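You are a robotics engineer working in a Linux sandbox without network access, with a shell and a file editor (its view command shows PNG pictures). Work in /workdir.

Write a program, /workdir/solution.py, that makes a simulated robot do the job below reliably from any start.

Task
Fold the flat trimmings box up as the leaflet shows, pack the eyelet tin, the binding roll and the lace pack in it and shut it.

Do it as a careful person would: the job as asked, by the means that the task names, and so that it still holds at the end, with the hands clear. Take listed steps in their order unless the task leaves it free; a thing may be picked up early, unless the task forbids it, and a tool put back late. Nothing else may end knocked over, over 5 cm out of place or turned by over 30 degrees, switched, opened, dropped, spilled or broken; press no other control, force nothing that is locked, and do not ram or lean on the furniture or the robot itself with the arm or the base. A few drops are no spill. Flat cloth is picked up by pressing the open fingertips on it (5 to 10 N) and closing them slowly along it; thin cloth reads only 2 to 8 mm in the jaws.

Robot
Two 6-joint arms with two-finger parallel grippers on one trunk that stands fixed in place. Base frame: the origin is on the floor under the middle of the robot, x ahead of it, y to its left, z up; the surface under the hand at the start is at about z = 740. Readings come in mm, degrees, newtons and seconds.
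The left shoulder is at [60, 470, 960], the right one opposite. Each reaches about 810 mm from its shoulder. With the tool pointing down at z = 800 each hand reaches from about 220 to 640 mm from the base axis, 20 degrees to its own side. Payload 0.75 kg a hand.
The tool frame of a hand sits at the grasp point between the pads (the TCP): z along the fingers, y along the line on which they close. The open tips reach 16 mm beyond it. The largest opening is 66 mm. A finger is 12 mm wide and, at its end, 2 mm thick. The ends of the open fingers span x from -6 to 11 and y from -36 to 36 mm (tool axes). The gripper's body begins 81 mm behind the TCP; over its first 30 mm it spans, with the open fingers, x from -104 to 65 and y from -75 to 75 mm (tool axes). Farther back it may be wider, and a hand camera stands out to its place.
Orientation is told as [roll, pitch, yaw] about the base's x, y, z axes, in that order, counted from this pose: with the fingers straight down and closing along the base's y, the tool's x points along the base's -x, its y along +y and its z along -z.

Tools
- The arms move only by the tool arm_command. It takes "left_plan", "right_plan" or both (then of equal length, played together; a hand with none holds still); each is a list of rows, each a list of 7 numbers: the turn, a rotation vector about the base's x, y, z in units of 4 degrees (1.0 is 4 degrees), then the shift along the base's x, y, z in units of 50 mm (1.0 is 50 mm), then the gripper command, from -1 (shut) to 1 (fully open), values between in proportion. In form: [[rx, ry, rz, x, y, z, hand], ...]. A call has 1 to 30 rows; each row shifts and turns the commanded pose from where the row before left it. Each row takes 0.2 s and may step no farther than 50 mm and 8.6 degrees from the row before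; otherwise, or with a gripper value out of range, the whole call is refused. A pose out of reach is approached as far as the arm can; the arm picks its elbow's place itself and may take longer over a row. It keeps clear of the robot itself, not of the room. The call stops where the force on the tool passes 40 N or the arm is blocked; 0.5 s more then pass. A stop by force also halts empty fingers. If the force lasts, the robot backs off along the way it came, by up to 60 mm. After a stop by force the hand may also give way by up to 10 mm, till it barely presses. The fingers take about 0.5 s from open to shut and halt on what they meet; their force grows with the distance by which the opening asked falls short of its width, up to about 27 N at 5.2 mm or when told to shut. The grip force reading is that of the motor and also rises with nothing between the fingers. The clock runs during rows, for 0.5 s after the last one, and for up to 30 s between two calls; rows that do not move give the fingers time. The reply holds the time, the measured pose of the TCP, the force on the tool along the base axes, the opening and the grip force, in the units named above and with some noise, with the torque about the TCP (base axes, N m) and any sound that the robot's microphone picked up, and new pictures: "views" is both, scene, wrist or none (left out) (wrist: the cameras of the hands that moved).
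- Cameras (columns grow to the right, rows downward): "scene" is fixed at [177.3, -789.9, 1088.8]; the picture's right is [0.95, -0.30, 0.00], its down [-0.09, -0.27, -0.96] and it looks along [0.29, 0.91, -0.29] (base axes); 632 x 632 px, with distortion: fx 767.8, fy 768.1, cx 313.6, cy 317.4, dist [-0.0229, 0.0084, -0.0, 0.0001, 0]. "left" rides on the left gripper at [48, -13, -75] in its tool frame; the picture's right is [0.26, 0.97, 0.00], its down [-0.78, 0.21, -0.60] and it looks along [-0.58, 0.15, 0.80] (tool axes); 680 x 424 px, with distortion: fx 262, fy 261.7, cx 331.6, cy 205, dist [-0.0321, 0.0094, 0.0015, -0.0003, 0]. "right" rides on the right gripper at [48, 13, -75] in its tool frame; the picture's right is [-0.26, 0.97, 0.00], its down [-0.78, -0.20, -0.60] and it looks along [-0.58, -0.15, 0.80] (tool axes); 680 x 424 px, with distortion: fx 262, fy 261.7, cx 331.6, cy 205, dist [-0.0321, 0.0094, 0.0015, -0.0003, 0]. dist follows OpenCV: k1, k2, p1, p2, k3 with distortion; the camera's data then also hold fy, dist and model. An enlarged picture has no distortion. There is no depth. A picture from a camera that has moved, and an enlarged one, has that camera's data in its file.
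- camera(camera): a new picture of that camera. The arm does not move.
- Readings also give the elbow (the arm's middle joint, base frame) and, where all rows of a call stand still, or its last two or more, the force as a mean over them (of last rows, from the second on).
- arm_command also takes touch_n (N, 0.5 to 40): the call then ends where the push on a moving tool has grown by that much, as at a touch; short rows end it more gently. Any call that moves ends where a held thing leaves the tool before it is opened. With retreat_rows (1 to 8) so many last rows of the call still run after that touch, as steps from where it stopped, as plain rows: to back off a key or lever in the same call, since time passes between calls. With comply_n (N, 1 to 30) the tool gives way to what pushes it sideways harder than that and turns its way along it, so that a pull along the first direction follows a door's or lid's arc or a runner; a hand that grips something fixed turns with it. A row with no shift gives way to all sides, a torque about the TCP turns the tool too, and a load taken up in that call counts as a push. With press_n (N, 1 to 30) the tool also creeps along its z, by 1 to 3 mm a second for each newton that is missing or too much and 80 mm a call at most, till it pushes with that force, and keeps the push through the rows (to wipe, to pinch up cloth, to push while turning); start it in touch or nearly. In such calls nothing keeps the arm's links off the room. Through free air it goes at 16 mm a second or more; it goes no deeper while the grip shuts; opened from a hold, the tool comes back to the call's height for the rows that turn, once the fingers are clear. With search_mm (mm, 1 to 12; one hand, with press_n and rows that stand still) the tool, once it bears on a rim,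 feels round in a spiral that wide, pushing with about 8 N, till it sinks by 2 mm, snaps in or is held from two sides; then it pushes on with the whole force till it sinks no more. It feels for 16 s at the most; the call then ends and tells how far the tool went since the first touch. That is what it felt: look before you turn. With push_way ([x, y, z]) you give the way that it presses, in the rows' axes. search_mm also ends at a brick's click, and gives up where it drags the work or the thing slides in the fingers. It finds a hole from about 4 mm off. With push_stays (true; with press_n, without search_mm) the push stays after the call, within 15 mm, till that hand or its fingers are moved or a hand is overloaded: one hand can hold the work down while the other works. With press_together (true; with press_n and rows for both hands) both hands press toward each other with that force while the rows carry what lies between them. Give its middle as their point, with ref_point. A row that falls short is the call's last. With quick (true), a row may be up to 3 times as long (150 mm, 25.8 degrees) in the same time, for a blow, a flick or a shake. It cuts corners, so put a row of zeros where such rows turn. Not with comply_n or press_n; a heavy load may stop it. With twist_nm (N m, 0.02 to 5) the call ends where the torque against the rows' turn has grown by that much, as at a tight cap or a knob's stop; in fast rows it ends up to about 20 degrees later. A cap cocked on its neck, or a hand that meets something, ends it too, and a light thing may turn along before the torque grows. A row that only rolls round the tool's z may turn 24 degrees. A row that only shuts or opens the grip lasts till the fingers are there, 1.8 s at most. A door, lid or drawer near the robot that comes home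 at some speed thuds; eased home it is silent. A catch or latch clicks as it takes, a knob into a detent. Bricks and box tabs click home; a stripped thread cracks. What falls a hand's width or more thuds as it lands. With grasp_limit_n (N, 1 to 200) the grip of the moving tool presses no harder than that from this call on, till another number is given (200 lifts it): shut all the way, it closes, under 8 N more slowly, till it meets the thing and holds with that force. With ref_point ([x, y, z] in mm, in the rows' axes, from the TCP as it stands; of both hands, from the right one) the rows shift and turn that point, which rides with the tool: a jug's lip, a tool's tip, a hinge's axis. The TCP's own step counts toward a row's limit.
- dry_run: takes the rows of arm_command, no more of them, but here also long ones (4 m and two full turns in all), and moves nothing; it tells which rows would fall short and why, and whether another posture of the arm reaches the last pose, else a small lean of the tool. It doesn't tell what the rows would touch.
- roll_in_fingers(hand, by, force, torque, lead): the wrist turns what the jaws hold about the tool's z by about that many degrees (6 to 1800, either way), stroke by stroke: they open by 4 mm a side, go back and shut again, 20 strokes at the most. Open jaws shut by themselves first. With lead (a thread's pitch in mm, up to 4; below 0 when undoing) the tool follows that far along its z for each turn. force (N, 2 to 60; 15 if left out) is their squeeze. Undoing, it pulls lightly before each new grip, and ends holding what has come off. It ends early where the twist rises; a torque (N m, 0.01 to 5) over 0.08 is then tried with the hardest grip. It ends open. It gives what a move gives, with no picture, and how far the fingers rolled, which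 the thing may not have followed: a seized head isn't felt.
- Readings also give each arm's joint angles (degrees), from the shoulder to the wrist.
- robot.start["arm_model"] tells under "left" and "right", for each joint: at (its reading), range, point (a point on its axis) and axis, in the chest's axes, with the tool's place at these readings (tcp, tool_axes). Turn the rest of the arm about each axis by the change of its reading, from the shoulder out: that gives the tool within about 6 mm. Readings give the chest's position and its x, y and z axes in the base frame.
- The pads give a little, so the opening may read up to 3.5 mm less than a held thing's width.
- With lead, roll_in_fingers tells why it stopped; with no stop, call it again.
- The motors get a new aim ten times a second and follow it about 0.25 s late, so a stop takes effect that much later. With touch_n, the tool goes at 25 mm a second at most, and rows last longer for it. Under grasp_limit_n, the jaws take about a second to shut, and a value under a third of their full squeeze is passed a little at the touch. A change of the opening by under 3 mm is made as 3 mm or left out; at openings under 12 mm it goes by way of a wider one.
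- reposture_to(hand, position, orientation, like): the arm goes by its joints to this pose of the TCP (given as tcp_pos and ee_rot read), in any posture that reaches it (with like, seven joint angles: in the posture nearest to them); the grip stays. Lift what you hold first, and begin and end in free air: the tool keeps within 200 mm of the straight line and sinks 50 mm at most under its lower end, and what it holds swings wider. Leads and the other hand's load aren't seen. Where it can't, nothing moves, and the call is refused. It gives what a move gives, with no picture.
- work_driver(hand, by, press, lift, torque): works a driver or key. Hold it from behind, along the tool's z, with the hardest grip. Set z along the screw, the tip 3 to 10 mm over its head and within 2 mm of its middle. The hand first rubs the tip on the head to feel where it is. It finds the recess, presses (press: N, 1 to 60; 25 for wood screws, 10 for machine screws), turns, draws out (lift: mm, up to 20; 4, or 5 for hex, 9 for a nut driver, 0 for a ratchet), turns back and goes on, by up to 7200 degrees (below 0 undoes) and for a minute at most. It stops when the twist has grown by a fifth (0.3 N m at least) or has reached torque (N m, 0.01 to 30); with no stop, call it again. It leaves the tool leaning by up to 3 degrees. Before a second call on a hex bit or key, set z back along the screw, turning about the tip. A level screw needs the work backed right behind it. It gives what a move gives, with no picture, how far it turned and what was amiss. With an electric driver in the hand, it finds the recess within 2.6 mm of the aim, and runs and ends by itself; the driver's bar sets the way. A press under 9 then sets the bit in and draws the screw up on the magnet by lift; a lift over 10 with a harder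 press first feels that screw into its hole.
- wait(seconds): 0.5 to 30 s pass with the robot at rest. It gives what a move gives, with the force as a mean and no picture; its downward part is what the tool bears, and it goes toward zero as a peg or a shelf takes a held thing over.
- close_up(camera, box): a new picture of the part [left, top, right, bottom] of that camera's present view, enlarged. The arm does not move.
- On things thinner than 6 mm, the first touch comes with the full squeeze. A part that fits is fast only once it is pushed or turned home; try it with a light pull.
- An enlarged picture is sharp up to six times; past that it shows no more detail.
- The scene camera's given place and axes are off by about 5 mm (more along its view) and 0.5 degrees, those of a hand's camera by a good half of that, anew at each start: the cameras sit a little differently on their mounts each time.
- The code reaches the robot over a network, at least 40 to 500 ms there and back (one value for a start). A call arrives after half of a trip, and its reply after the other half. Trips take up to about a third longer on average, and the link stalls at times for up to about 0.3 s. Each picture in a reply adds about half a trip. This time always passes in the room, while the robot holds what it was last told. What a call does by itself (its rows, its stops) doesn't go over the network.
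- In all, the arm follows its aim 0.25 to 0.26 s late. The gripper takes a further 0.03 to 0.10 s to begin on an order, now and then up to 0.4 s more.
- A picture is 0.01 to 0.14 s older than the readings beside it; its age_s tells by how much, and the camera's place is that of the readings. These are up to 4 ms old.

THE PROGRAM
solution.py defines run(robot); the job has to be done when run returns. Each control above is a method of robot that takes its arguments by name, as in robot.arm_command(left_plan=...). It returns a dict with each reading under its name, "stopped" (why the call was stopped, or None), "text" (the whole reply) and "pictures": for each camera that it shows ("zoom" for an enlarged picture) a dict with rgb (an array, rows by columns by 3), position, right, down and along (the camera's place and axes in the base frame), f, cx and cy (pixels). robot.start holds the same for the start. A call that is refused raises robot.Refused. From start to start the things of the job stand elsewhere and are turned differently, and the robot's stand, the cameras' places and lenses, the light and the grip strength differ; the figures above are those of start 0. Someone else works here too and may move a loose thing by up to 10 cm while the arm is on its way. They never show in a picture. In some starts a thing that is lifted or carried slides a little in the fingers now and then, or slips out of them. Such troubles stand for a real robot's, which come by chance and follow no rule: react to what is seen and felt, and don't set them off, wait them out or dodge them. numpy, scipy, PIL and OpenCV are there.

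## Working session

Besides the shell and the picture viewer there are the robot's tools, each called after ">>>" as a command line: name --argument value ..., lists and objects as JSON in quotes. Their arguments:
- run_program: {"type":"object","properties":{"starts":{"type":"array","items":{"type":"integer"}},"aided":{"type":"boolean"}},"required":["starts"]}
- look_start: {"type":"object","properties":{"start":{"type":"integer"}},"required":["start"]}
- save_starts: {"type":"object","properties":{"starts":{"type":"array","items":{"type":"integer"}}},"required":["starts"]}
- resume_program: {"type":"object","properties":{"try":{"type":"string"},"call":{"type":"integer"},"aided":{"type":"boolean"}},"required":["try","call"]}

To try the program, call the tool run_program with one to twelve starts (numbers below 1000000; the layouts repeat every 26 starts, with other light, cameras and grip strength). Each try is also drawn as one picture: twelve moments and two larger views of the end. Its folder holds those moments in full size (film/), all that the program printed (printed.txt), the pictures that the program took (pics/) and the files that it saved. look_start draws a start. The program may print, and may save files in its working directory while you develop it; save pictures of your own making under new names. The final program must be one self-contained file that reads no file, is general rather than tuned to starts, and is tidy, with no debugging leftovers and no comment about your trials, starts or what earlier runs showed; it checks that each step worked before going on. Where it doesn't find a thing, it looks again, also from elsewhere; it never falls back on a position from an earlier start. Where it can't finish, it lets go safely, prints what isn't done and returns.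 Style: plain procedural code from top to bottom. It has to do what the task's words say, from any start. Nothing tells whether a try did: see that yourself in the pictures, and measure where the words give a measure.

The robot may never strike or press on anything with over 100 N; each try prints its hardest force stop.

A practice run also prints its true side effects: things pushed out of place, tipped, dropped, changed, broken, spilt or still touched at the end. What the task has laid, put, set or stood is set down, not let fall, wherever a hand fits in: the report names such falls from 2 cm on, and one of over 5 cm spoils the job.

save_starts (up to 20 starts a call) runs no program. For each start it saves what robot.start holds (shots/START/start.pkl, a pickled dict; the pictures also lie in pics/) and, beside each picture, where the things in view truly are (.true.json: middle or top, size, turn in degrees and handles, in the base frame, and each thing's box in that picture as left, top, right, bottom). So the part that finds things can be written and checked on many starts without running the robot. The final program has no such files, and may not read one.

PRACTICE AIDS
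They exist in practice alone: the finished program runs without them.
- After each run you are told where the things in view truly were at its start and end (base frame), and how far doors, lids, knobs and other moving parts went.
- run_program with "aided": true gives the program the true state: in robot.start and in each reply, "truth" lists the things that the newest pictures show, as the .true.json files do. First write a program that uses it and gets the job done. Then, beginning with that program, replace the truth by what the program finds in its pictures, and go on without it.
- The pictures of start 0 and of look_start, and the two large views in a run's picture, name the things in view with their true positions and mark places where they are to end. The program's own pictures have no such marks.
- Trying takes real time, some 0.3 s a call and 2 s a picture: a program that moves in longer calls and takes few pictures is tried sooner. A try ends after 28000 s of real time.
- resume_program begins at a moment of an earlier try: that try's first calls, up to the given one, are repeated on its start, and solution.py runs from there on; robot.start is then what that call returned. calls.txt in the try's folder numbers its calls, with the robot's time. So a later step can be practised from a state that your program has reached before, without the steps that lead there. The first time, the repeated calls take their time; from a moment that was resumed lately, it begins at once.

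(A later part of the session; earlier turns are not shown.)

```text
truly, at the end (base frame, mm): flat trimmings box middle [429.0, 59.0, 741.0], turned 149.0 degrees; flat trimmings box inside top [428.0, 58.0, 743.0], turned 149.0 degrees; binding roll middle [397.0, 99.0, 751.0], turned 131.0 degrees; flat trimmings box right front ear middle [408.0, 149.0, 763.0], turned to 89.5 degrees (shut 90.0, open 0.0); flat trimmings box wall top middle [463.0, 116.0, 785.0], turned to 85.9 degrees (shut 90.0, open 0.0); flat trimmings box left back ear middle [452.0, -32.0, 763.0], turned to 89.3 degrees (shut 90.0, open 0.0); flat trimmings box front wall middle [465.0, 119.0, 763.0], turned to 89.3 degrees (shut 90.0, open 0.0); flat trimmings box back wall middle [392.0, 0.0, 763.0], turned to 87.2 degrees (shut 90.0, open 0.0); flat trimmings box inner wall middle [461.0, 112.0, 764.0], turned to 93.1 degrees (shut 90.0, open 0.0); flat trimmings box right side middle [350.0, 107.0, 763.0], turned to 89.6 degrees (shut 90.0, open 0.0); flat trimmings box right lid wing middle [353.0, 100.0, 766.0], turned to 93.0 degrees (shut 90.0, open 0.0); flat trimmings box left lid wing middle [499.0, 10.0, 766.0], turned to 94.5 degrees (shut 90.0, open 0.0); flat trimmings box lid middle [425.0, 53.0, 782.0], turned to 95.0 degrees (shut 90.0, open 0.0); flat trimmings box left side middle [507.0, 12.0, 763.0], turned to 89.6 degrees (shut 90.0, open 0.0); flat trimmings box left front ear middle [518.0, 82.0, 763.0], turned to 89.5 degrees (shut 90.0, open 0.0); leaflet middle [760.0, -92.0, 873.0], turned -94.0 degrees
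truly, parts that move: flat trimmings box lid turns from 90 (shut) to 0 (open) degrees: -0 at the start, -0.3 to 95.1 on the way, 95 at the end; flat trimmings box back wall turns from 90 (shut) to 0 (open) degrees: -0 at the start, -0.4 to 90.6 on the way, 87.2 at the end; flat trimmings box right lid wing turns from 90 (shut) to 0 (open) degrees: 0 at the start, 0 to 162.3 on the way, 93 at the end; flat trimmings box lid flap turns from 90 (shut) to 0 (open) degrees: 0 at the start, 0 to 135 on the way, 84.6 at the end; flat trimmings box right back ear turns from 90 (shut) to 0 (open) degrees: 0 at the start, -34.8 to 154.9 on the way, 89.3 at the end; flat trimmings box left lid wing turns from 90 (shut) to 0 (open) degrees: 0 at the start, 0 to 166.2 on the way, 94.5 at the end; flat trimmings box inner wall turns from 90 (shut) to 0 (open) degrees: 0 at the start, -3.7 to 109.6 on the way, 93.1 at the end; flat trimmings box wall top turns from 90 (shut) to 0 (open) degrees: -0 at the start, -0 to 98.3 on the way, 85.9 at the end
shut the lid: the lid doesn't go down
The box is folded, packed and shut.

start 22: the program ran to its end; ended at 1501 s after 808 calls; force stops 0; side effects: none; picture: runs/109_start22/film.png
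truly, at the start (base frame, mm): flat trimmings box middle [459.0, 76.0, 741.0], turned -175.0 degrees; eyelet tin middle [377.0, 329.0, 748.0], turned 141.0 degrees; flat trimmings box inside top [459.0, 74.0, 743.0], turned -175.0 degrees; binding roll middle [656.0, 232.0, 748.0], turned 47.0 degrees; lace pack middle [418.0, -289.0, 748.0], turned 178.0 degrees; flat trimmings box right lid wing middle [370.0, -111.0, 741.0], turned to 0.0 degrees (shut 90.0, open 0.0); flat trimmings box right back ear middle [353.0, -23.0, 741.0], turned to 0.0 degrees (shut 90.0, open 0.0); flat trimmings box lid middle [473.0, -100.0, 741.0], turned to -0.0 degrees (shut 90.0, open 0.0); flat trimmings box back wall middle [466.0, -15.0, 741.0], turned to -0.0 degrees (shut 90.0, open 0.0); flat trimmings box right side middle [346.0, 67.0, 741.0], turned to 0.0 degrees (shut 90.0, open 0.0); flat trimmings box lid flap middle [479.0, -181.0, 741.0], turned to 0.0 degrees (shut 90.0, open 0.0); flat trimmings box inner wall middle [448.0, 215.0, 741.0], turned to 0.0 degrees (shut 90.0, open 0.0); flat trimmings box wall top middle [449.0, 191.0, 741.0], turned to -0.0 degrees (shut 90.0, open 0.0); flat trimmings box front wall middle [451.0, 166.0, 741.0], turned to -0.0 degrees (shut 90.0, open 0.0); flat trimmings box right front ear middle [339.0, 159.0, 741.0], turned to -0.0 degrees (shut 90.0, open 0.0); flat trimmings box left lid wing middle [576.0, -95.0, 741.0], turned to 0.0 degrees (shut 90.0, open 0.0)
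truly, at the end (base frame, mm): flat trimmings box middle [420.0, 34.0, 741.0], turned 149.0 degrees; eyelet tin middle [471.0, 23.0, 751.0], turned 109.0 degrees; flat trimmings box inside top [419.0, 32.0, 743.0], turned 149.0 degrees; binding roll middle [390.0, 72.0, 751.0], turned 46.0 degrees; flat trimmings box right front ear middle [398.0, 123.0, 763.0], turned to 89.5 degrees (shut 90.0, open 0.0); flat trimmings box wall top middle [454.0, 90.0, 785.0], turned to 85.7 degrees (shut 90.0, open 0.0); flat trimmings box back wall middle [384.0, -27.0, 763.0], turned to 87.2 degrees (shut 90.0, open 0.0); flat trimmings box front wall middle [455.0, 93.0, 763.0], turned to 89.3 degrees (shut 90.0, open 0.0); flat trimmings box inner wall middle [452.0, 87.0, 764.0], turned to 93.4 degrees (shut 90.0, open 0.0); flat trimmings box lid flap middle [449.0, 83.0, 765.0], turned to 85.7 degrees (shut 90.0, open 0.0); flat trimmings box right side middle [341.0, 80.0, 763.0], turned to 89.4 degrees (shut 90.0, open 0.0); flat trimmings box right lid wing middle [344.0, 73.0, 767.0], turned to 96.6 degrees (shut 90.0, open 0.0); flat trimmings box lid middle [416.0, 27.0, 783.0], turned to 93.8 degrees (shut 90.0, open 0.0); flat trimmings box left side middle [499.0, -13.0, 763.0], turned to 89.7 degrees (shut 90.0, open 0.0); flat trimmings box left front ear middle [509.0, 57.0, 763.0], turned to 89.5 degrees (shut 90.0, open 0.0); leaflet middle [760.0, -69.0, 873.0], turned -103.0 degrees
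truly, parts that move: flat trimmings box right lid wing turns from 90 (shut) to 0 (open) degrees: 0 at the start, 0 to 167.6 on the way, 96.6 at the end; flat trimmings box right back ear turns from 90 (shut) to 0 (open) degrees: 0 at the start, -32.8 to 149.8 on the way, 89.3 at the end; flat trimmings box lid turns from 90 (shut) to 0 (open) degrees: -0 at the start, -0.3 to 93.8 on the way, 93.8 at the end; flat trimmings box back wall turns from 90 (shut) to 0 (open) degrees: -0 at the start, -0.3 to 90.6 on the way, 87.2 at the end; flat trimmings box right side turns from 90 (shut) to 0 (open) degrees: 0 at the start, 0 to 147.7 on the way, 89.4 at the end; flat trimmings box lid flap turns from 90 (shut) to 0 (open) degrees: 0 at the start, 0 to 128 on the way, 85.7 at the end; flat trimmings box inner wall turns from 90 (shut) to 0 (open) degrees: 0 at the start, -0.4 to 110.2 on the way, 93.4 at the end; flat trimmings box wall top turns from 90 (shut) to 0 (open) degrees: -0 at the start, -0 to 103.1 on the way, 85.7 at the end
The box is folded, packed and shut.

start 23: the program ran to its end; ended at 1449 s after 787 calls; force stops 0; side effects: none; picture: runs/109_start23/film.png
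truly, at the start (base frame, mm): flat trimmings box middle [433.0, 64.0, 741.0], turned 156.0 degrees; eyelet tin middle [339.0, 277.0, 748.0], turned -26.0 degrees; flat trimmings box inside top [432.0, 63.0, 743.0], turned 156.0 degrees; binding roll middle [699.0, 190.0, 748.0], turned 71.0 degrees; lace pack middle [377.0, -325.0, 748.0], turned 65.0 degrees; flat trimmings box right front ear middle [367.0, 195.0, 741.0], turned to -0.0 degrees (shut 90.0, open 0.0); flat trimmings box right side middle [329.0, 110.0, 741.0], turned to 0.0 degrees (shut 90.0, open 0.0); flat trimmings box front wall middle [470.0, 147.0, 741.0], turned to -0.0 degrees (shut 90.0, open 0.0); flat trimmings box wall top middle [480.0, 170.0, 741.0], turned to -0.0 degrees (shut 90.0, open 0.0); flat trimmings box lid middle [361.0, -97.0, 741.0], turned to -0.0 degrees (shut 90.0, open 0.0); flat trimmings box lid flap middle [328.0, -171.0, 741.0], turned to 0.0 degrees (shut 90.0, open 0.0); flat trimmings box inner wall middle [490.0, 192.0, 741.0], turned to 0.0 degrees (shut 90.0, open 0.0); flat trimmings box right lid wing middle [266.0, -57.0, 741.0], turned to 0.0 degrees (shut 90.0, open 0.0); flat trimmings box back wall middle [396.0, -19.0, 741.0], turned to -0.0 degrees (shut 90.0, open 0.0); flat trimmings box left lid wing middle [454.0, -141.0, 741.0], turned to 0.0 degrees (shut 90.0, open 0.0); flat trimmings box right back ear middle [293.0, 28.0, 741.0], turned to 0.0 degrees (shut 90.0, open 0.0)
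truly, at the end (base frame, mm): flat trimmings box middle [427.0, 36.0, 741.0], turned 149.0 degrees; eyelet tin middle [479.0, 29.0, 751.0], turned -42.0 degrees; flat trimmings box inside top [426.0, 35.0, 743.0], turned 149.0 degrees; binding roll middle [400.0, 76.0, 751.0], turned 84.0 degrees; flat trimmings box right front ear middle [406.0, 126.0, 763.0], turned to 89.5 degrees (shut 90.0, open 0.0); flat trimmings box wall top middle [461.0, 93.0, 785.0], turned to 87.1 degrees (shut 90.0, open 0.0); flat trimmings box left back ear middle [451.0, -55.0, 763.0], turned to 89.5 degrees (shut 90.0, open 0.0); flat trimmings box front wall middle [463.0, 96.0, 763.0], turned to 89.3 degrees (shut 90.0, open 0.0); flat trimmings box inner wall middle [459.0, 90.0, 764.0], turned to 92.0 degrees (shut 90.0, open 0.0); flat trimmings box back wall middle [391.0, -24.0, 763.0], turned to 87.3 degrees (shut 90.0, open 0.0); flat trimmings box right side middle [349.0, 83.0, 763.0], turned to 89.7 degrees (shut 90.0, open 0.0); flat trimmings box right lid wing middle [352.0, 75.0, 766.0], turned to 99.1 degrees (shut 90.0, open 0.0); flat trimmings box lid middle [424.0, 30.0, 781.0], turned to 95.3 degrees (shut 90.0, open 0.0); flat trimmings box left lid wing middle [498.0, -12.0, 765.0], turned to 94.1 degrees (shut 90.0, open 0.0); flat trimmings box left side middle [506.0, -11.0, 763.0], turned to 89.7 degrees (shut 90.0, open 0.0); flat trimmings box left front ear middle [516.0, 60.0, 763.0], turned to 89.5 degrees (shut 90.0, open 0.0)
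truly, parts that move: flat trimmings box right front ear turns from 90 (shut) to 0 (open) degrees: -0 at the start, -34.8 to 147.5 on the way, 89.5 at the end; flat trimmings box right side turns from 90 (shut) to 0 (open) degrees: 0 at the start, 0 to 148.1 on the way, 89.7 at the end; flat trimmings box front wall turns from 90 (shut) to 0 (open) degrees: -0 at the start, -0.2 to 90.7 on the way, 89.3 at the end; flat trimmings box wall top turns from 90 (shut) to 0 (open) degrees: -0 at the start, -0 to 98.7 on the way, 87.1 at the end; flat trimmings box lid turns from 90 (shut) to 0 (open) degrees: -0 at the start, -0.4 to 95.3 on the way, 95.3 at the end; flat trimmings box lid flap turns from 90 (shut) to 0 (open) degrees: 0 at the start, 0 to 126.7 on the way, 84.2 at the end; flat trimmings box inner wall turns from 90 (shut) to 0 (open) degrees: 0 at the start, -5.7 to 109.5 on the way, 92 at the end; flat trimmings box right lid wing turns from 90 (shut) to 0 (open) degrees: 0 at the start, 0 to 172 on the way, 99.1 at the end
The box is folded, packed and shut.

start 24: the program ran to its end; ended at 2329 s after 1082 calls; force stops 0; side effects: none; picture: runs/109_start24/film.png
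truly, at the start (base frame, mm): flat trimmings box middle [468.0, 67.0, 741.0], turned 172.0 degrees; eyelet tin middle [641.0, 229.0, 748.0], turned -158.0 degrees; flat trimmings box inside top [468.0, 65.0, 743.0], turned 172.0 degrees; binding roll middle [437.0, 328.0, 748.0], turned -75.0 degrees; lace pack middle [463.0, -320.0, 748.0], turned 107.0 degrees; flat trimmings box right lid wing middle [341.0, -96.0, 741.0], turned to 0.0 degrees (shut 90.0, open 0.0); flat trimmings box right front ear middle [370.0, 175.0, 741.0], turned to -0.0 degrees (shut 90.0, open 0.0); flat trimmings box right back ear middle [344.0, -6.0, 741.0], turned to 0.0 degrees (shut 90.0, open 0.0); flat trimmings box lid middle [443.0, -108.0, 741.0], turned to 0.0 degrees (shut 90.0, open 0.0); flat trimmings box lid flap middle [431.0, -188.0, 741.0], turned to 0.0 degrees (shut 90.0, open 0.0); flat trimmings box right side middle [357.0, 83.0, 741.0], turned to 0.0 degrees (shut 90.0, open 0.0); flat trimmings box wall top middle [485.0, 181.0, 741.0], turned to -0.0 degrees (shut 90.0, open 0.0); flat trimmings box inner wall middle [489.0, 205.0, 741.0], turned to 0.0 degrees (shut 90.0, open 0.0); flat trimmings box front wall middle [482.0, 156.0, 741.0], turned to -0.0 degrees (shut 90.0, open 0.0); flat trimmings box back wall middle [455.0, -23.0, 741.0], turned to -0.0 degrees (shut 90.0, open 0.0); flat trimmings box left lid wing middle [545.0, -125.0, 741.0], turned to 0.0 degrees (shut 90.0, open 0.0)
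truly, at the end (base frame, mm): flat trimmings box middle [420.0, 49.0, 741.0], turned 151.0 degrees; eyelet tin middle [473.0, 38.0, 751.0], turned -159.0 degrees; binding roll middle [389.0, 88.0, 751.0], turned -89.0 degrees; lace pack middle [412.0, 34.0, 751.0], turned 62.0 degrees; flat trimmings box left back ear middle [446.0, -41.0, 762.0], turned to 89.4 degrees (shut 90.0, open 0.0); flat trimmings box wall top middle [452.0, 107.0, 785.0], turned to 87.2 degrees (shut 90.0, open 0.0); flat trimmings box lid flap middle [448.0, 99.0, 787.0], turned to 90.8 degrees (shut 90.0, open 0.0); flat trimmings box back wall middle [385.0, -12.0, 763.0], turned to 86.2 degrees (shut 90.0, open 0.0); flat trimmings box right lid wing middle [342.0, 89.0, 779.0], turned to 89.4 degrees (shut 90.0, open 0.0); flat trimmings box front wall middle [454.0, 110.0, 763.0], turned to 89.3 degrees (shut 90.0, open 0.0); flat trimmings box lid middle [416.0, 42.0, 794.0], turned to 85.0 degrees (shut 90.0, open 0.0); flat trimmings box inner wall middle [451.0, 104.0, 764.0], turned to 91.9 degrees (shut 90.0, open 0.0); flat trimmings box left lid wing middle [492.0, 5.0, 779.0], turned to 98.1 degrees (shut 90.0, open 0.0); flat trimmings box right side middle [340.0, 94.0, 763.0], turned to 90.0 degrees (shut 90.0, open 0.0); flat trimmings box left side middle [499.0, 5.0, 763.0], turned to 91.2 degrees (shut 90.0, open 0.0); flat trimmings box right back ear middle [329.0, 25.0, 763.0], turned to 89.3 degrees (shut 90.0, open 0.0)
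truly, parts that move: flat trimmings box right lid wing turns from 90 (shut) to 0 (open) degrees: 0 at the start, 0 to 165.1 on the way, 89.4 at the end; flat trimmings box right front ear turns from 90 (shut) to 0 (open) degrees: -0 at the start, -26.9 to 151.6 on the way, 89.5 at the end; flat trimmings box right back ear turns from 90 (shut) to 0 (open) degrees: 0 at the start, -26.9 to 150.7 on the way, 89.3 at the end; flat trimmings box lid turns from 90 (shut) to 0 (open) degrees: 0 at the start, -0.2 to 95.4 on the way, 85 at the end; flat trimmings box lid flap turns from 90 (shut) to 0 (open) degrees: 0 at the start, 0 to 148.4 on the way, 90.8 at the end; flat trimmings box right side turns from 90 (shut) to 0 (open) degrees: 0 at the start, 0 to 145.7 on the way, 90 at the end; flat trimmings box wall top turns from 90 (shut) to 0 (open) degrees: -0 at the start, -0 to 99.1 on the way, 87.2 at the end; flat trimmings box inner wall turns from 90 (shut) to 0 (open) degrees: 0 at the start, -6.4 to 109.2 on the way, 91.9 at the end
shut the lid: the lid doesn't go down
shut the lid: the lid doesn't go down
Stopped: could not shut the lid. Not done: shutting.

start 25: the program ran to its end; ended at 1487 s after 813 calls; force stops 0; side effects: none; picture: runs/109_start25/film.png
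truly, at the start (base frame, mm): flat trimmings box middle [466.0, -7.0, 741.0], turned 4.0 degrees; eyelet tin middle [312.0, 246.0, 748.0], turned -76.0 degrees; flat trimmings box inside top [466.0, -6.0, 743.0], turned 4.0 degrees; binding roll middle [350.0, 331.0, 748.0], turned -10.0 degrees; lace pack middle [450.0, -292.0, 748.0], turned 72.0 degrees; flat trimmings box lid flap middle [448.0, 249.0, 741.0], turned to 0.0 degrees (shut 90.0, open 0.0); flat trimmings box left front ear middle [360.0, -108.0, 741.0], turned to -0.0 degrees (shut 90.0, open 0.0); flat trimmings box lid middle [454.0, 168.0, 741.0], turned to 0.0 degrees (shut 90.0, open 0.0); flat trimmings box left side middle [353.0, -15.0, 741.0], turned to 0.0 degrees (shut 90.0, open 0.0); flat trimmings box left lid wing middle [351.0, 164.0, 741.0], turned to 0.0 degrees (shut 90.0, open 0.0); flat trimmings box front wall middle [473.0, -98.0, 741.0], turned to -0.0 degrees (shut 90.0, open 0.0); flat trimmings box wall top middle [474.0, -123.0, 741.0], turned to -0.0 degrees (shut 90.0, open 0.0); flat trimmings box inner wall middle [476.0, -147.0, 741.0], turned to 0.0 degrees (shut 90.0, open 0.0); flat trimmings box right lid wing middle [557.0, 178.0, 741.0], turned to 0.0 degrees (shut 90.0, open 0.0); flat trimmings box left back ear middle [347.0, 75.0, 741.0], turned to 0.0 degrees (shut 90.0, open 0.0); flat trimmings box back wall middle [460.0, 83.0, 741.0], turned to -0.0 degrees (shut 90.0, open 0.0)
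truly, at the end (base frame, mm): flat trimmings box middle [426.0, -30.0, 741.0], turned 30.0 degrees; flat trimmings box inside top [425.0, -28.0, 743.0], turned 30.0 degrees; binding roll middle [385.0, -25.0, 751.0], turned -116.0 degrees; flat trimmings box wall top middle [459.0, -87.0, 785.0], turned to 88.5 degrees (shut 90.0, open 0.0); flat trimmings box right back ear middle [451.0, 61.0, 763.0], turned to 89.4 degrees (shut 90.0, open 0.0); flat trimmings box back wall middle [391.0, 31.0, 763.0], turned to 87.0 degrees (shut 90.0, open 0.0); flat trimmings box lid flap middle [455.0, -80.0, 769.0], turned to 87.1 degrees (shut 90.0, open 0.0); flat trimmings box front wall middle [461.0, -90.0, 763.0], turned to 89.3 degrees (shut 90.0, open 0.0); flat trimmings box inner wall middle [457.0, -84.0, 764.0], turned to 90.5 degrees (shut 90.0, open 0.0); flat trimmings box left lid wing middle [351.0, -68.0, 769.0], turned to 99.4 degrees (shut 90.0, open 0.0); flat trimmings box left side middle [347.0, -76.0, 763.0], turned to 89.4 degrees (shut 90.0, open 0.0); flat trimmings box lid middle [423.0, -24.0, 785.0], turned to 92.3 degrees (shut 90.0, open 0.0); flat trimmings box right lid wing middle [498.0, 17.0, 769.0], turned to 94.6 degrees (shut 90.0, open 0.0); flat trimmings box right side middle [505.0, 16.0, 763.0], turned to 90.2 degrees (shut 90.0, open 0.0); leaflet middle [751.0, -87.0, 873.0], turned -97.0 degrees
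truly, parts that move: flat trimmings box lid flap turns from 90 (shut) to 0 (open) degrees: 0 at the start, 0 to 140.8 on the way, 87.1 at the end; flat trimmings box left front ear turns from 90 (shut) to 0 (open) degrees: -0 at the start, -27.6 to 153.4 on the way, 89.5 at the end; flat trimmings box lid turns from 90 (shut) to 0 (open) degrees: 0 at the start, -0.2 to 92.5 on the way, 92.3 at the end; flat trimmings box left side turns from 90 (shut) to 0 (open) degrees: 0 at the start, 0 to 146 on the way, 89.4 at the end; flat trimmings box left lid wing turns from 90 (shut) to 0 (open) degrees: 0 at the start, 0 to 172 on the way, 99.4 at the end; flat trimmings box front wall turns from 90 (shut) to 0 (open) degrees: -0 at the start, -0.2 to 90.7 on the way, 89.3 at the end; flat trimmings box wall top turns from 90 (shut) to 0 (open) degrees: -0 at the start, -0 to 108.9 on the way, 88.5 at the end; flat trimmings box inner wall turns from 90 (shut) to 0 (open) degrees: 0 at the start, -3.2 to 109.7 on the way, 90.5 at the end
pack the eyelet tin: the eyelet tin was missed
The box is folded, packed and shut.

start 63: the program ran to its end; ended at 1464 s after 807 calls; force stops 0; side effects: none; picture: runs/109_start63/film.png
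truly, at the start (base frame, mm): flat trimmings box middle [432.0, -6.0, 741.0], turned -155.0 degrees; eyelet tin middle [339.0, 248.0, 748.0], turned -1.0 degrees; flat trimmings box inside top [433.0, -8.0, 743.0], turned -155.0 degrees; binding roll middle [578.0, 341.0, 748.0], turned -50.0 degrees; lace pack middle [563.0, -360.0, 748.0], turned -56.0 degrees; flat trimmings box inner wall middle [373.0, 121.0, 741.0], turned to 0.0 degrees (shut 90.0, open 0.0); flat trimmings box wall top middle [383.0, 98.0, 741.0], turned to -0.0 degrees (shut 90.0, open 0.0); flat trimmings box front wall middle [394.0, 76.0, 741.0], turned to -0.0 degrees (shut 90.0, open 0.0); flat trimmings box left front ear middle [495.0, 125.0, 741.0], turned to -0.0 degrees (shut 90.0, open 0.0); flat trimmings box right front ear middle [290.0, 30.0, 741.0], turned to -0.0 degrees (shut 90.0, open 0.0); flat trimmings box left side middle [534.0, 41.0, 741.0], turned to 0.0 degrees (shut 90.0, open 0.0); flat trimmings box right side middle [329.0, -54.0, 741.0], turned to 0.0 degrees (shut 90.0, open 0.0); flat trimmings box right back ear middle [367.0, -136.0, 741.0], turned to 0.0 degrees (shut 90.0, open 0.0); flat trimmings box back wall middle [470.0, -89.0, 741.0], turned to -0.0 degrees (shut 90.0, open 0.0); flat trimmings box right lid wing middle [413.0, -212.0, 741.0], turned to 0.0 degrees (shut 90.0, open 0.0); flat trimmings box left back ear middle [572.0, -41.0, 741.0], turned to 0.0 degrees (shut 90.0, open 0.0)
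truly, at the end (base frame, mm): flat trimmings box middle [422.0, 34.0, 741.0], turned 151.0 degrees; flat trimmings box inside top [422.0, 32.0, 743.0], turned 151.0 degrees; binding roll middle [391.0, 74.0, 751.0], turned -45.0 degrees; lace pack middle [415.0, 21.0, 751.0], turned 61.0 degrees; flat trimmings box wall top middle [454.0, 92.0, 785.0], turned to 87.1 degrees (shut 90.0, open 0.0); flat trimmings box left back ear middle [449.0, -56.0, 763.0], turned to 89.4 degrees (shut 90.0, open 0.0); flat trimmings box front wall middle [456.0, 94.0, 763.0], turned to 89.3 degrees (shut 90.0, open 0.0); flat trimmings box back wall middle [388.0, -28.0, 763.0], turned to 87.3 degrees (shut 90.0, open 0.0); flat trimmings box inner wall middle [453.0, 88.0, 764.0], turned to 91.9 degrees (shut 90.0, open 0.0); flat trimmings box lid flap middle [450.0, 84.0, 762.0], turned to 84.7 degrees (shut 90.0, open 0.0); flat trimmings box right side middle [342.0, 78.0, 763.0], turned to 89.6 degrees (shut 90.0, open 0.0); flat trimmings box right lid wing middle [346.0, 70.0, 766.0], turned to 99.5 degrees (shut 90.0, open 0.0); flat trimmings box lid middle [419.0, 28.0, 782.0], turned to 94.9 degrees (shut 90.0, open 0.0); flat trimmings box left lid wing middle [494.0, -12.0, 766.0], turned to 97.6 degrees (shut 90.0, open 0.0); flat trimmings box left side middle [502.0, -11.0, 763.0], turned to 90.1 degrees (shut 90.0, open 0.0); leaflet middle [756.0, -76.0, 873.0], turned -79.0 degrees
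truly, parts that move: flat trimmings box inner wall turns from 90 (shut) to 0 (open) degrees: 0 at the start, -8.6 to 109.3 on the way, 91.9 at the end; flat trimmings box wall top turns from 90 (shut) to 0 (open) degrees: -0 at the start, -0 to 107.4 on the way, 87.1 at the end; flat trimmings box front wall turns from 90 (shut) to 0 (open) degrees: -0 at the start, -0.2 to 91 on the way, 89.3 at the end; flat trimmings box left front ear turns from 90 (shut) to 0 (open) degrees: -0 at the start, -72.3 to 146.5 on the way, 89.5 at the end; flat trimmings box right front ear turns from 90 (shut) to 0 (open) degrees: -0 at the start, -28 to 151.4 on the way, 89.5 at the end; flat trimmings box left side turns from 90 (shut) to 0 (open) degrees: 0 at the start, 0 to 158.8 on the way, 90.1 at the end; flat trimmings box right side turns from 90 (shut) to 0 (open) degrees: 0 at the start, 0 to 146.6 on the way, 89.6 at the end; flat trimmings box right back ear turns from 90 (shut) to 0 (open) degrees: 0 at the start, -28 to 153.1 on the way, 90.2 at the end
The box is folded, packed and shut.

start 65: the program ran to its end; ended at 1528 s after 806 calls; force stops 0; side effects: none; picture: runs/109_start65/film.png
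truly, at the start (base frame, mm): flat trimmings box middle [369.0, -16.0, 741.0], turned -34.0 degrees; eyelet tin middle [531.0, 287.0, 748.0], turned 35.0 degrees; flat trimmings box inside top [370.0, -14.0, 743.0], turned -34.0 degrees; binding roll middle [290.0, 377.0, 748.0], turned -54.0 degrees; lace pack middle [440.0, -303.0, 748.0], turned 158.0 degrees; flat trimmings box front wall middle [318.0, -91.0, 741.0], turned to -0.0 degrees (shut 90.0, open 0.0); flat trimmings box wall top middle [304.0, -112.0, 741.0], turned to -0.0 degrees (shut 90.0, open 0.0); flat trimmings box left front ear middle [223.0, -30.0, 741.0], turned to -0.0 degrees (shut 90.0, open 0.0); flat trimmings box inner wall middle [291.0, -132.0, 741.0], turned to 0.0 degrees (shut 90.0, open 0.0); flat trimmings box left side middle [275.0, 48.0, 741.0], turned to 0.0 degrees (shut 90.0, open 0.0); flat trimmings box right front ear middle [411.0, -156.0, 741.0], turned to -0.0 degrees (shut 90.0, open 0.0); flat trimmings box right side middle [463.0, -79.0, 741.0], turned to 0.0 degrees (shut 90.0, open 0.0); flat trimmings box back wall middle [419.0, 60.0, 741.0], turned to -0.0 degrees (shut 90.0, open 0.0); flat trimmings box left back ear middle [325.0, 122.0, 741.0], turned to 0.0 degrees (shut 90.0, open 0.0); flat trimmings box left lid wing middle [383.0, 191.0, 741.0], turned to 0.0 degrees (shut 90.0, open 0.0); flat trimmings box right back ear middle [513.0, -4.0, 741.0], turned to 0.0 degrees (shut 90.0, open 0.0)
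truly, at the end (base frame, mm): flat trimmings box middle [417.0, -40.0, 741.0], turned 30.0 degrees; flat trimmings box inside top [417.0, -39.0, 743.0], turned 30.0 degrees; binding roll middle [378.0, -38.0, 751.0], turned 4.0 degrees; flat trimmings box left front ear middle [394.0, -130.0, 763.0], turned to 89.5 degrees (shut 90.0, open 0.0); flat trimmings box wall top middle [450.0, -98.0, 785.0], turned to 87.4 degrees (shut 90.0, open 0.0); flat trimmings box right back ear middle [443.0, 50.0, 763.0], turned to 89.5 degrees (shut 90.0, open 0.0); flat trimmings box back wall middle [383.0, 20.0, 763.0], turned to 87.3 degrees (shut 90.0, open 0.0); flat trimmings box front wall middle [452.0, -101.0, 763.0], turned to 89.3 degrees (shut 90.0, open 0.0); flat trimmings box inner wall middle [448.0, -94.0, 764.0], turned to 91.7 degrees (shut 90.0, open 0.0); flat trimmings box lid flap middle [446.0, -91.0, 761.0], turned to 84.0 degrees (shut 90.0, open 0.0); flat trimmings box left side middle [338.0, -86.0, 763.0], turned to 89.7 degrees (shut 90.0, open 0.0); flat trimmings box left lid wing middle [341.0, -78.0, 765.0], turned to 98.2 degrees (shut 90.0, open 0.0); flat trimmings box lid middle [414.0, -34.0, 781.0], turned to 95.5 degrees (shut 90.0, open 0.0); flat trimmings box right lid wing middle [489.0, 7.0, 765.0], turned to 94.3 degrees (shut 90.0, open 0.0); flat trimmings box right side middle [497.0, 5.0, 763.0], turned to 90.1 degrees (shut 90.0, open 0.0); leaflet middle [771.0, 129.0, 873.0], turned -93.0 degrees
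truly, parts that move: flat trimmings box front wall turns from 90 (shut) to 0 (open) degrees: -0 at the start, -0.2 to 90.8 on the way, 89.3 at the end; flat trimmings box wall top turns from 90 (shut) to 0 (open) degrees: -0 at the start, -0 to 117 on the way, 87.4 at the end; flat trimmings box left front ear turns from 90 (shut) to 0 (open) degrees: -0 at the start, -28 to 152.9 on the way, 89.5 at the end; flat trimmings box inner wall turns from 90 (shut) to 0 (open) degrees: 0 at the start, -6.8 to 110.3 on the way, 91.7 at the end; flat trimmings box left side turns from 90 (shut) to 0 (open) degrees: 0 at the start, 0 to 146.6 on the way, 89.7 at the end; flat trimmings box right front ear turns from 90 (shut) to 0 (open) degrees: -0 at the start, -49.9 to 146.5 on the way, 89.5 at the end; flat trimmings box right side turns from 90 (shut) to 0 (open) degrees: 0 at the start, 0 to 152.3 on the way, 90.1 at the end; flat trimmings box back wall turns from 90 (shut) to 0 (open) degrees: -0 at the start, -0.3 to 90.6 on the way, 87.3 at the end
pack the binding roll: the binding roll was missed
The box is folded, packed and shut.
```

```bash
cd /workdir/runs; ls -d 109_*; echo; cat 109_start18/log.txt | cut -c1-220 | tail -n 220
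```

```text
109_start16
109_start17
109_start18
109_start19
109_start20
109_start21
109_start22
109_start23
109_start24
109_start25
109_start63
109_start65

43 blank agree 0.86 [423.5 -64.3 -162.3]
43 left joints:[0.5 -0.2 0.4 -0.8 0.2 -0.2] right joints:[0.9 -0. 0.3 -2.2 -1. -1. ] left camera:[3. 0.4 -1.2 0.1 0.1 0. ] right camera:[-2. 2.7 5.2 -0.1 0.1 -0. ] scene camera:[1.5 -0.1 -2.7 -0.1 -0.3 -0.1]
43 table 216.0 (-480.0 380.0) eyelet tin:[454.1 218.3 142.1] binding roll:[326.6 166.8 -164. ] lace pack:[337.9 -399. 103.8]
43 == fold the far side up
46 == put the eyelet tin aside
46 aside eyelet tin [452.9 219.9 49.1] [450 305 0] 85.2
46 grasp eyelet tin (0 1 -90 -90) 3.0
49 hover eyelet tin [452.9 219.9 49.1] [454.3 217.8 120.3] None
57 took eyelet tin 49.8 [-0. 0.3 -0.5]
66 set eyelet tin 49.8 [-1.4 0.3 -0.7] [0. 0. 0.]
75 see agree 0.94 [423.6 -64.3 -162.3]
75 == put the binding roll aside
75 aside binding roll [326.6 166.7 100.7] [330 290 0] 123.4
75 grasp binding roll (0 1 -90 -90) 3.0
78 hover binding roll [326.6 166.7 100.7] [327.2 165.9 114.3] None
86 took binding roll 48.8 [0.2 -0.5 0. ]
95 set binding roll 48.8 [-0.3 0.8 2.7] [0. 0. 0.]
104 see agree 0.94 [423.7 -64.3 -162.3]
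104 == move the box
131 doubts (front wall)
131 see agree 0.91 [394.8 38.8 -208.9]
131 == move the box
146 see agree 0.90 [399.4 17.4 -202.3]
146 choose ((right 1 25 1)) 4.9
155 lift right 25 1 table 1.1 level 1.7 edge -0.3 behind 9.9
156 gap 1.0 5.3
161 see agree 0.88 [394.5 15.4 -202.3] fs=14
161 == fold the far side up
161 choose ((1 35 -1) (-10 -45 90)) 2.7
161 hold_for (1 35 -1) (-10 -45 90)
190 bent far side 5.2 15.7 149.1
199 see agree 0.85 [392.9 16.5 -202.7] fs=92 fbe=-37 ffe=-36
199 == fold the near side up
202 == move the box
202 choose (R) 3.8
215 see agree 0.88 [440.6 54.6 -199.9]
223 STOP stopped in row 3 (left hand): the force on the tool passed its limit at 40 N (the readings are from after the stop); the commanded pose is now the measured one ()
223 TROUBLE stopped in row 3 (left hand): the force on the tool passed its limit at 40 N (the readings are from after the stop); the commanded pose is now the measured one
234 see agree 0.87 [442.9 52.8 -200.3]
234 == fold the near side up
241 lift left 30 -1 table 0.3 level 0.5 edge 0.6 behind 12.9
242 gap 2.7 10.2
247 see agree 0.84 [445.5 51.6 -200.4] ns=20
247 == fold the near side up
247 hold_for (1 10 -1) (30 45 90)
274 bent near side 7.6 13.6 147.3
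282 see agree 0.91 [445.6 49.7 -200.7] ns=87 nbe=-15 nfe=-14
282 == fold the near back ear in
282 hold_for (20 15 1) (-10 -45 90)
308 see agree 0.86 [446.2 52.7 -202. ] ns=78 nbe=90
308 == fold the near front ear in
308 choose ((-20 15 1) (20 1)) 2.2
308 ear -20 15 1 (20 1)
337 see agree 0.88 [446.5 51.5 -202.2] ns=87 nfe=85
337 == fold the far back ear in
340 == move the box
340 choose (R) 4.1
353 see agree 0.87 [397.1 21. -203.9]
353 hold_for (20 20 1) (-10 -45 90)
383 see agree 0.84 [397.2 20.4 -203.9] fs=81 fbe=88
383 == fold the far front ear in
383 choose ((-25 8 1) (25 -1)) 1.1
383 ear -25 8 1 (25 -1)
415 see agree 0.82 [397.3 18.9 -203.5] fs=89 ffe=85
415 == lock the front wall
424 lift left 20 1 table 0.4 level 1.7 edge 2.9 behind 9.9
425 gap -0.7 7.1
430 see agree 0.82 [397.7 20.6 -203.6] wt=11
430 == lock the front wall
439 l [0 -1 1] [-28 -152 7] [-27 -121 38] err [0 -5 -3] g 44.2
440 l [-1 -1 1] [-28 -145 14] [-27 -113 45] err [0 -3 -1] g 44.6
441 l [-1 -2 2] [-27 -137 16] [-27 -105 47] err [0 -3 -1] g 44.6
442 l [-1 -3 1] [-25 -132 16] [-25 -100 48] err [2 -5 0] g 44.9
443 l [-2 -4 1] [-24 -129 15] [-24 -97 47] err [3 -8 0] g 45.5
444 l ramp 6.1 0.8 [-24 -127 17] [-24 -94 49] err [ 3 -12 -4] g 45.5
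445 l ramp 7.6 1.0 [-28 -102 26] [-29 -70 57] err [-2 12 5] g 44.6
452 see agree 0.82 [397. 17.9 -203.5] wt=37 iw=24
452 == lock the front wall
458 l top [ 0 -70 71] [ 0 -68 71] err [0 -1 -2] g 2.0
465 doubts (wall top)
465 see agree 0.80 [397. 17.5 -203.5] fw=40 wt=28 iw=18 fbe=73
465 == lock the front wall
470 l [0 0 0] [ 0 -141 17] [ 0 -109 49] err [0 1 -1] g 44.9
471 l [0 0 1] [ 1 -128 25] [ 1 -97 56] err [1 1 -1] g 44.9
472 l [0 0 1] [ -1 -116 28] [ 0 -85 60] err [0 0 -1] g 44.9
473 l [0 1 1] [ 0 -102 31] [ 0 -70 63] err [0 2 1] g 44.9
474 l [0 0 2] [ 1 -94 26] [ 1 -62 58] err [1 -3 -3] g 44.9
475 l 3.8 [ 1 -72 33] [ 1 -49 55] err [1 -2 0] g 32.3
476 l 5.7 [ 2 -73 31] [ 1 -49 54] err [2 -2 2] g 32.7
477 l 8.4 [ 2 -72 28] [ 1 -48 50] err [2 -2 3] g 32.3
478 l 10.1 [ 2 -72 24] [ 2 -46 43] err [2 -2 2] g 32.7
479 l 12.5 [ 2 -72 22] [ 2 -43 38] err [2 -1 3] g 33.3
480 l 10.3 [ 0 -71 13] [ 0 -41 26] err [0 0 -3] g 33.3
481 l 5.8 [-2 -71 8] [-2 -39 17] err [-2 0 -6] g 33.3
482 l 3.1 [-2 -71 8] [-2 -37 13] err [-2 1 -3] g 34.0
483 l 1.6 [-1 -70 7] [-1 -37 7] err [-1 1 -2] g 33.7
484 l pinch 0 [-1 -70 7] [-1 -62 7] err [-1 0 -2] g 8.2
488 l dragged 2 [-3 -70 7] [-3 -62 7] err [-2 0 -3] g 8.6
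491 l dragged 2 [-3 -70 11] [-3 -62 11] err [0 0 1] g 8.6
498 see agree 0.82 [396. 15.2 -203.6] fw=88 wt=73 iw=92
498 == fold the near wing up
501 == move the box
514 see agree 0.86 [476.5 48.6 -213.5]
523 lift right 0 1 table 2.2 level 1.9 edge -0.3 behind 12.7
524 gap 2.8 7.6
529 see agree 0.87 [478.8 47.4 -212.9] nwg=19
529 == fold the near wing up
529 hold_for (-1 35 1) (30 200 0)
553 bent near wing 3.8 3.8 164.0
562 see agree 0.88 [479.1 47.1 -212.9] nwg=98
562 == fold the far wing up
571 lift right 0 1 table 0.3 level 2.5 edge -1.6 behind 10.0
572 gap -0.2 7.3
577 see agree 0.86 [477.5 48. -213.6] fwg=18
577 == fold the far wing up
577 hold_for (1 10 1) (-15 150 0)
600 bent far wing 2.9 2.9 164.4
608 see agree 0.84 [477.7 47.8 -213.6] fwg=97
608 == fold the flap up
615 lift right 30 1 table 1.3 level 0.5 edge 1.5 behind 12.3
616 gap 3.7 10.0
621 see agree 0.86 [478.5 48.5 -213.6] fl=14
621 == fold the flap up
621 hold_for (1 10 -1) (0 155 90)
641 bent flap 4.2 4.2 115.4
649 see agree 0.81 [478.6 48.6 -213.6] fl=64
652 == move the box
666 see agree 0.74 [420.3 23.5 -210.1]
666 == raise the back wall
668 choose (-1 20 1) 3.5
672 r top [ 2 143 162] [ 2 145 163] err [2 4 -6] g 2.0
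680 see agree 0.72 [417.7 23.6 -210.4] l=22 fbe=75
680 == raise the back wall
692 doubts (back wall lid)
692 see agree 0.61 [430.1 39.3 -209.5] bw=35 l=17 fbe=87
695 == pack the eyelet tin
695 grasp eyelet tin (20 -1 95.5 80.5) 3.0
695 grasp eyelet tin (20 -1 95.5 80.5) 3.0
698 hover eyelet tin [448.8 306.6 164.1] [449.1 304.5 -169.9] None
706 took eyelet tin 50.2 [0.6 -0.2 0.3]
716 set eyelet tin 49.8 [1. -2.1 1.3] [0. 0. 0.]
722 doubts (back wall lid)
722 see agree 0.65 [430.2 39.1 -209.6]
722 == pack the binding roll
722 grasp binding roll (0 1 10.4 10.4) 3.0
722 grasp binding roll (0 1 10.4 10.4) 3.0
724 hover binding roll [328.8 289.9 -176.9] [329.8 290.5 -140.2] None
732 took binding roll 50.2 [-0.9 0.2 -1.4]
740 set binding roll 50.2 [1.2 -0.8 -0.5] [0. 0. 0.]
745 doubts (back wall)
745 see agree 0.66 [429.2 39.4 -209.4]
745 == pack the lace pack
745 choose (30 1 -8.8 150.6) 2.5
745 grasp lace pack (30 1 -8.8 150.6) 2.5
745 choose (30 1 -8.8 150.6) 2.5
745 grasp lace pack (30 1 -8.8 150.6) 2.5
748 hover lace pack [338.5 -397.3 105.2] [338. -395.9 103.7] None
756 took lace pack 27.4 [-2. -0.7 -1.8]
766 set lace pack 27.1 [0.7 0.1 1.6] [0. 0. 0.]
771 doubts (back wall lid)
771 see agree 0.60 [429.3 39.2 -209.4]
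771 == shut the lid
779 r swing [ 2 111 137] [ 1 150 99] err [2 -1 -1] g 54.8
781 r swing [ 1 70 115] [ 1 115 69] err [1 0 1] g 64.7
783 r swing [0 55 94] [ 0 101 48] err [0 -1 0] g 65.0
785 r swing [1 42 87] [0 90 42] err [0 1 -1] g 65.3
787 r swing [3 30 83] [2 78 39] err [2 1 -1] g 65.3
789 r swing [3 20 83] [3 67 39] err [3 -1 1] g 65.3
795 BAD agree 0.47 [421.3 29.8 -209.9] bw=89 l=74 fl=33
795 TROUBLE the lid has not come over
803 doubts (back wall far back ear)
803 BAD agree 0.42 [436.3 49.7 -210.9] bw=52 l=54 fl=74
809 doubts (lid near wing far wing)
809 BAD agree 0.44 [430.2 38.5 -210.9] bw=91 l=50 fl=64 ns=93 nwg=84 fs=94 fbe=85 fwg=86
810 unreachable [32.1 90.8 16.2 26.2 118.2 1.9] [32.1 35.1 42.5 24.3 105.8 -3.6] (overview park travel move)
812 GAVE UP the right hand can't reach that
```

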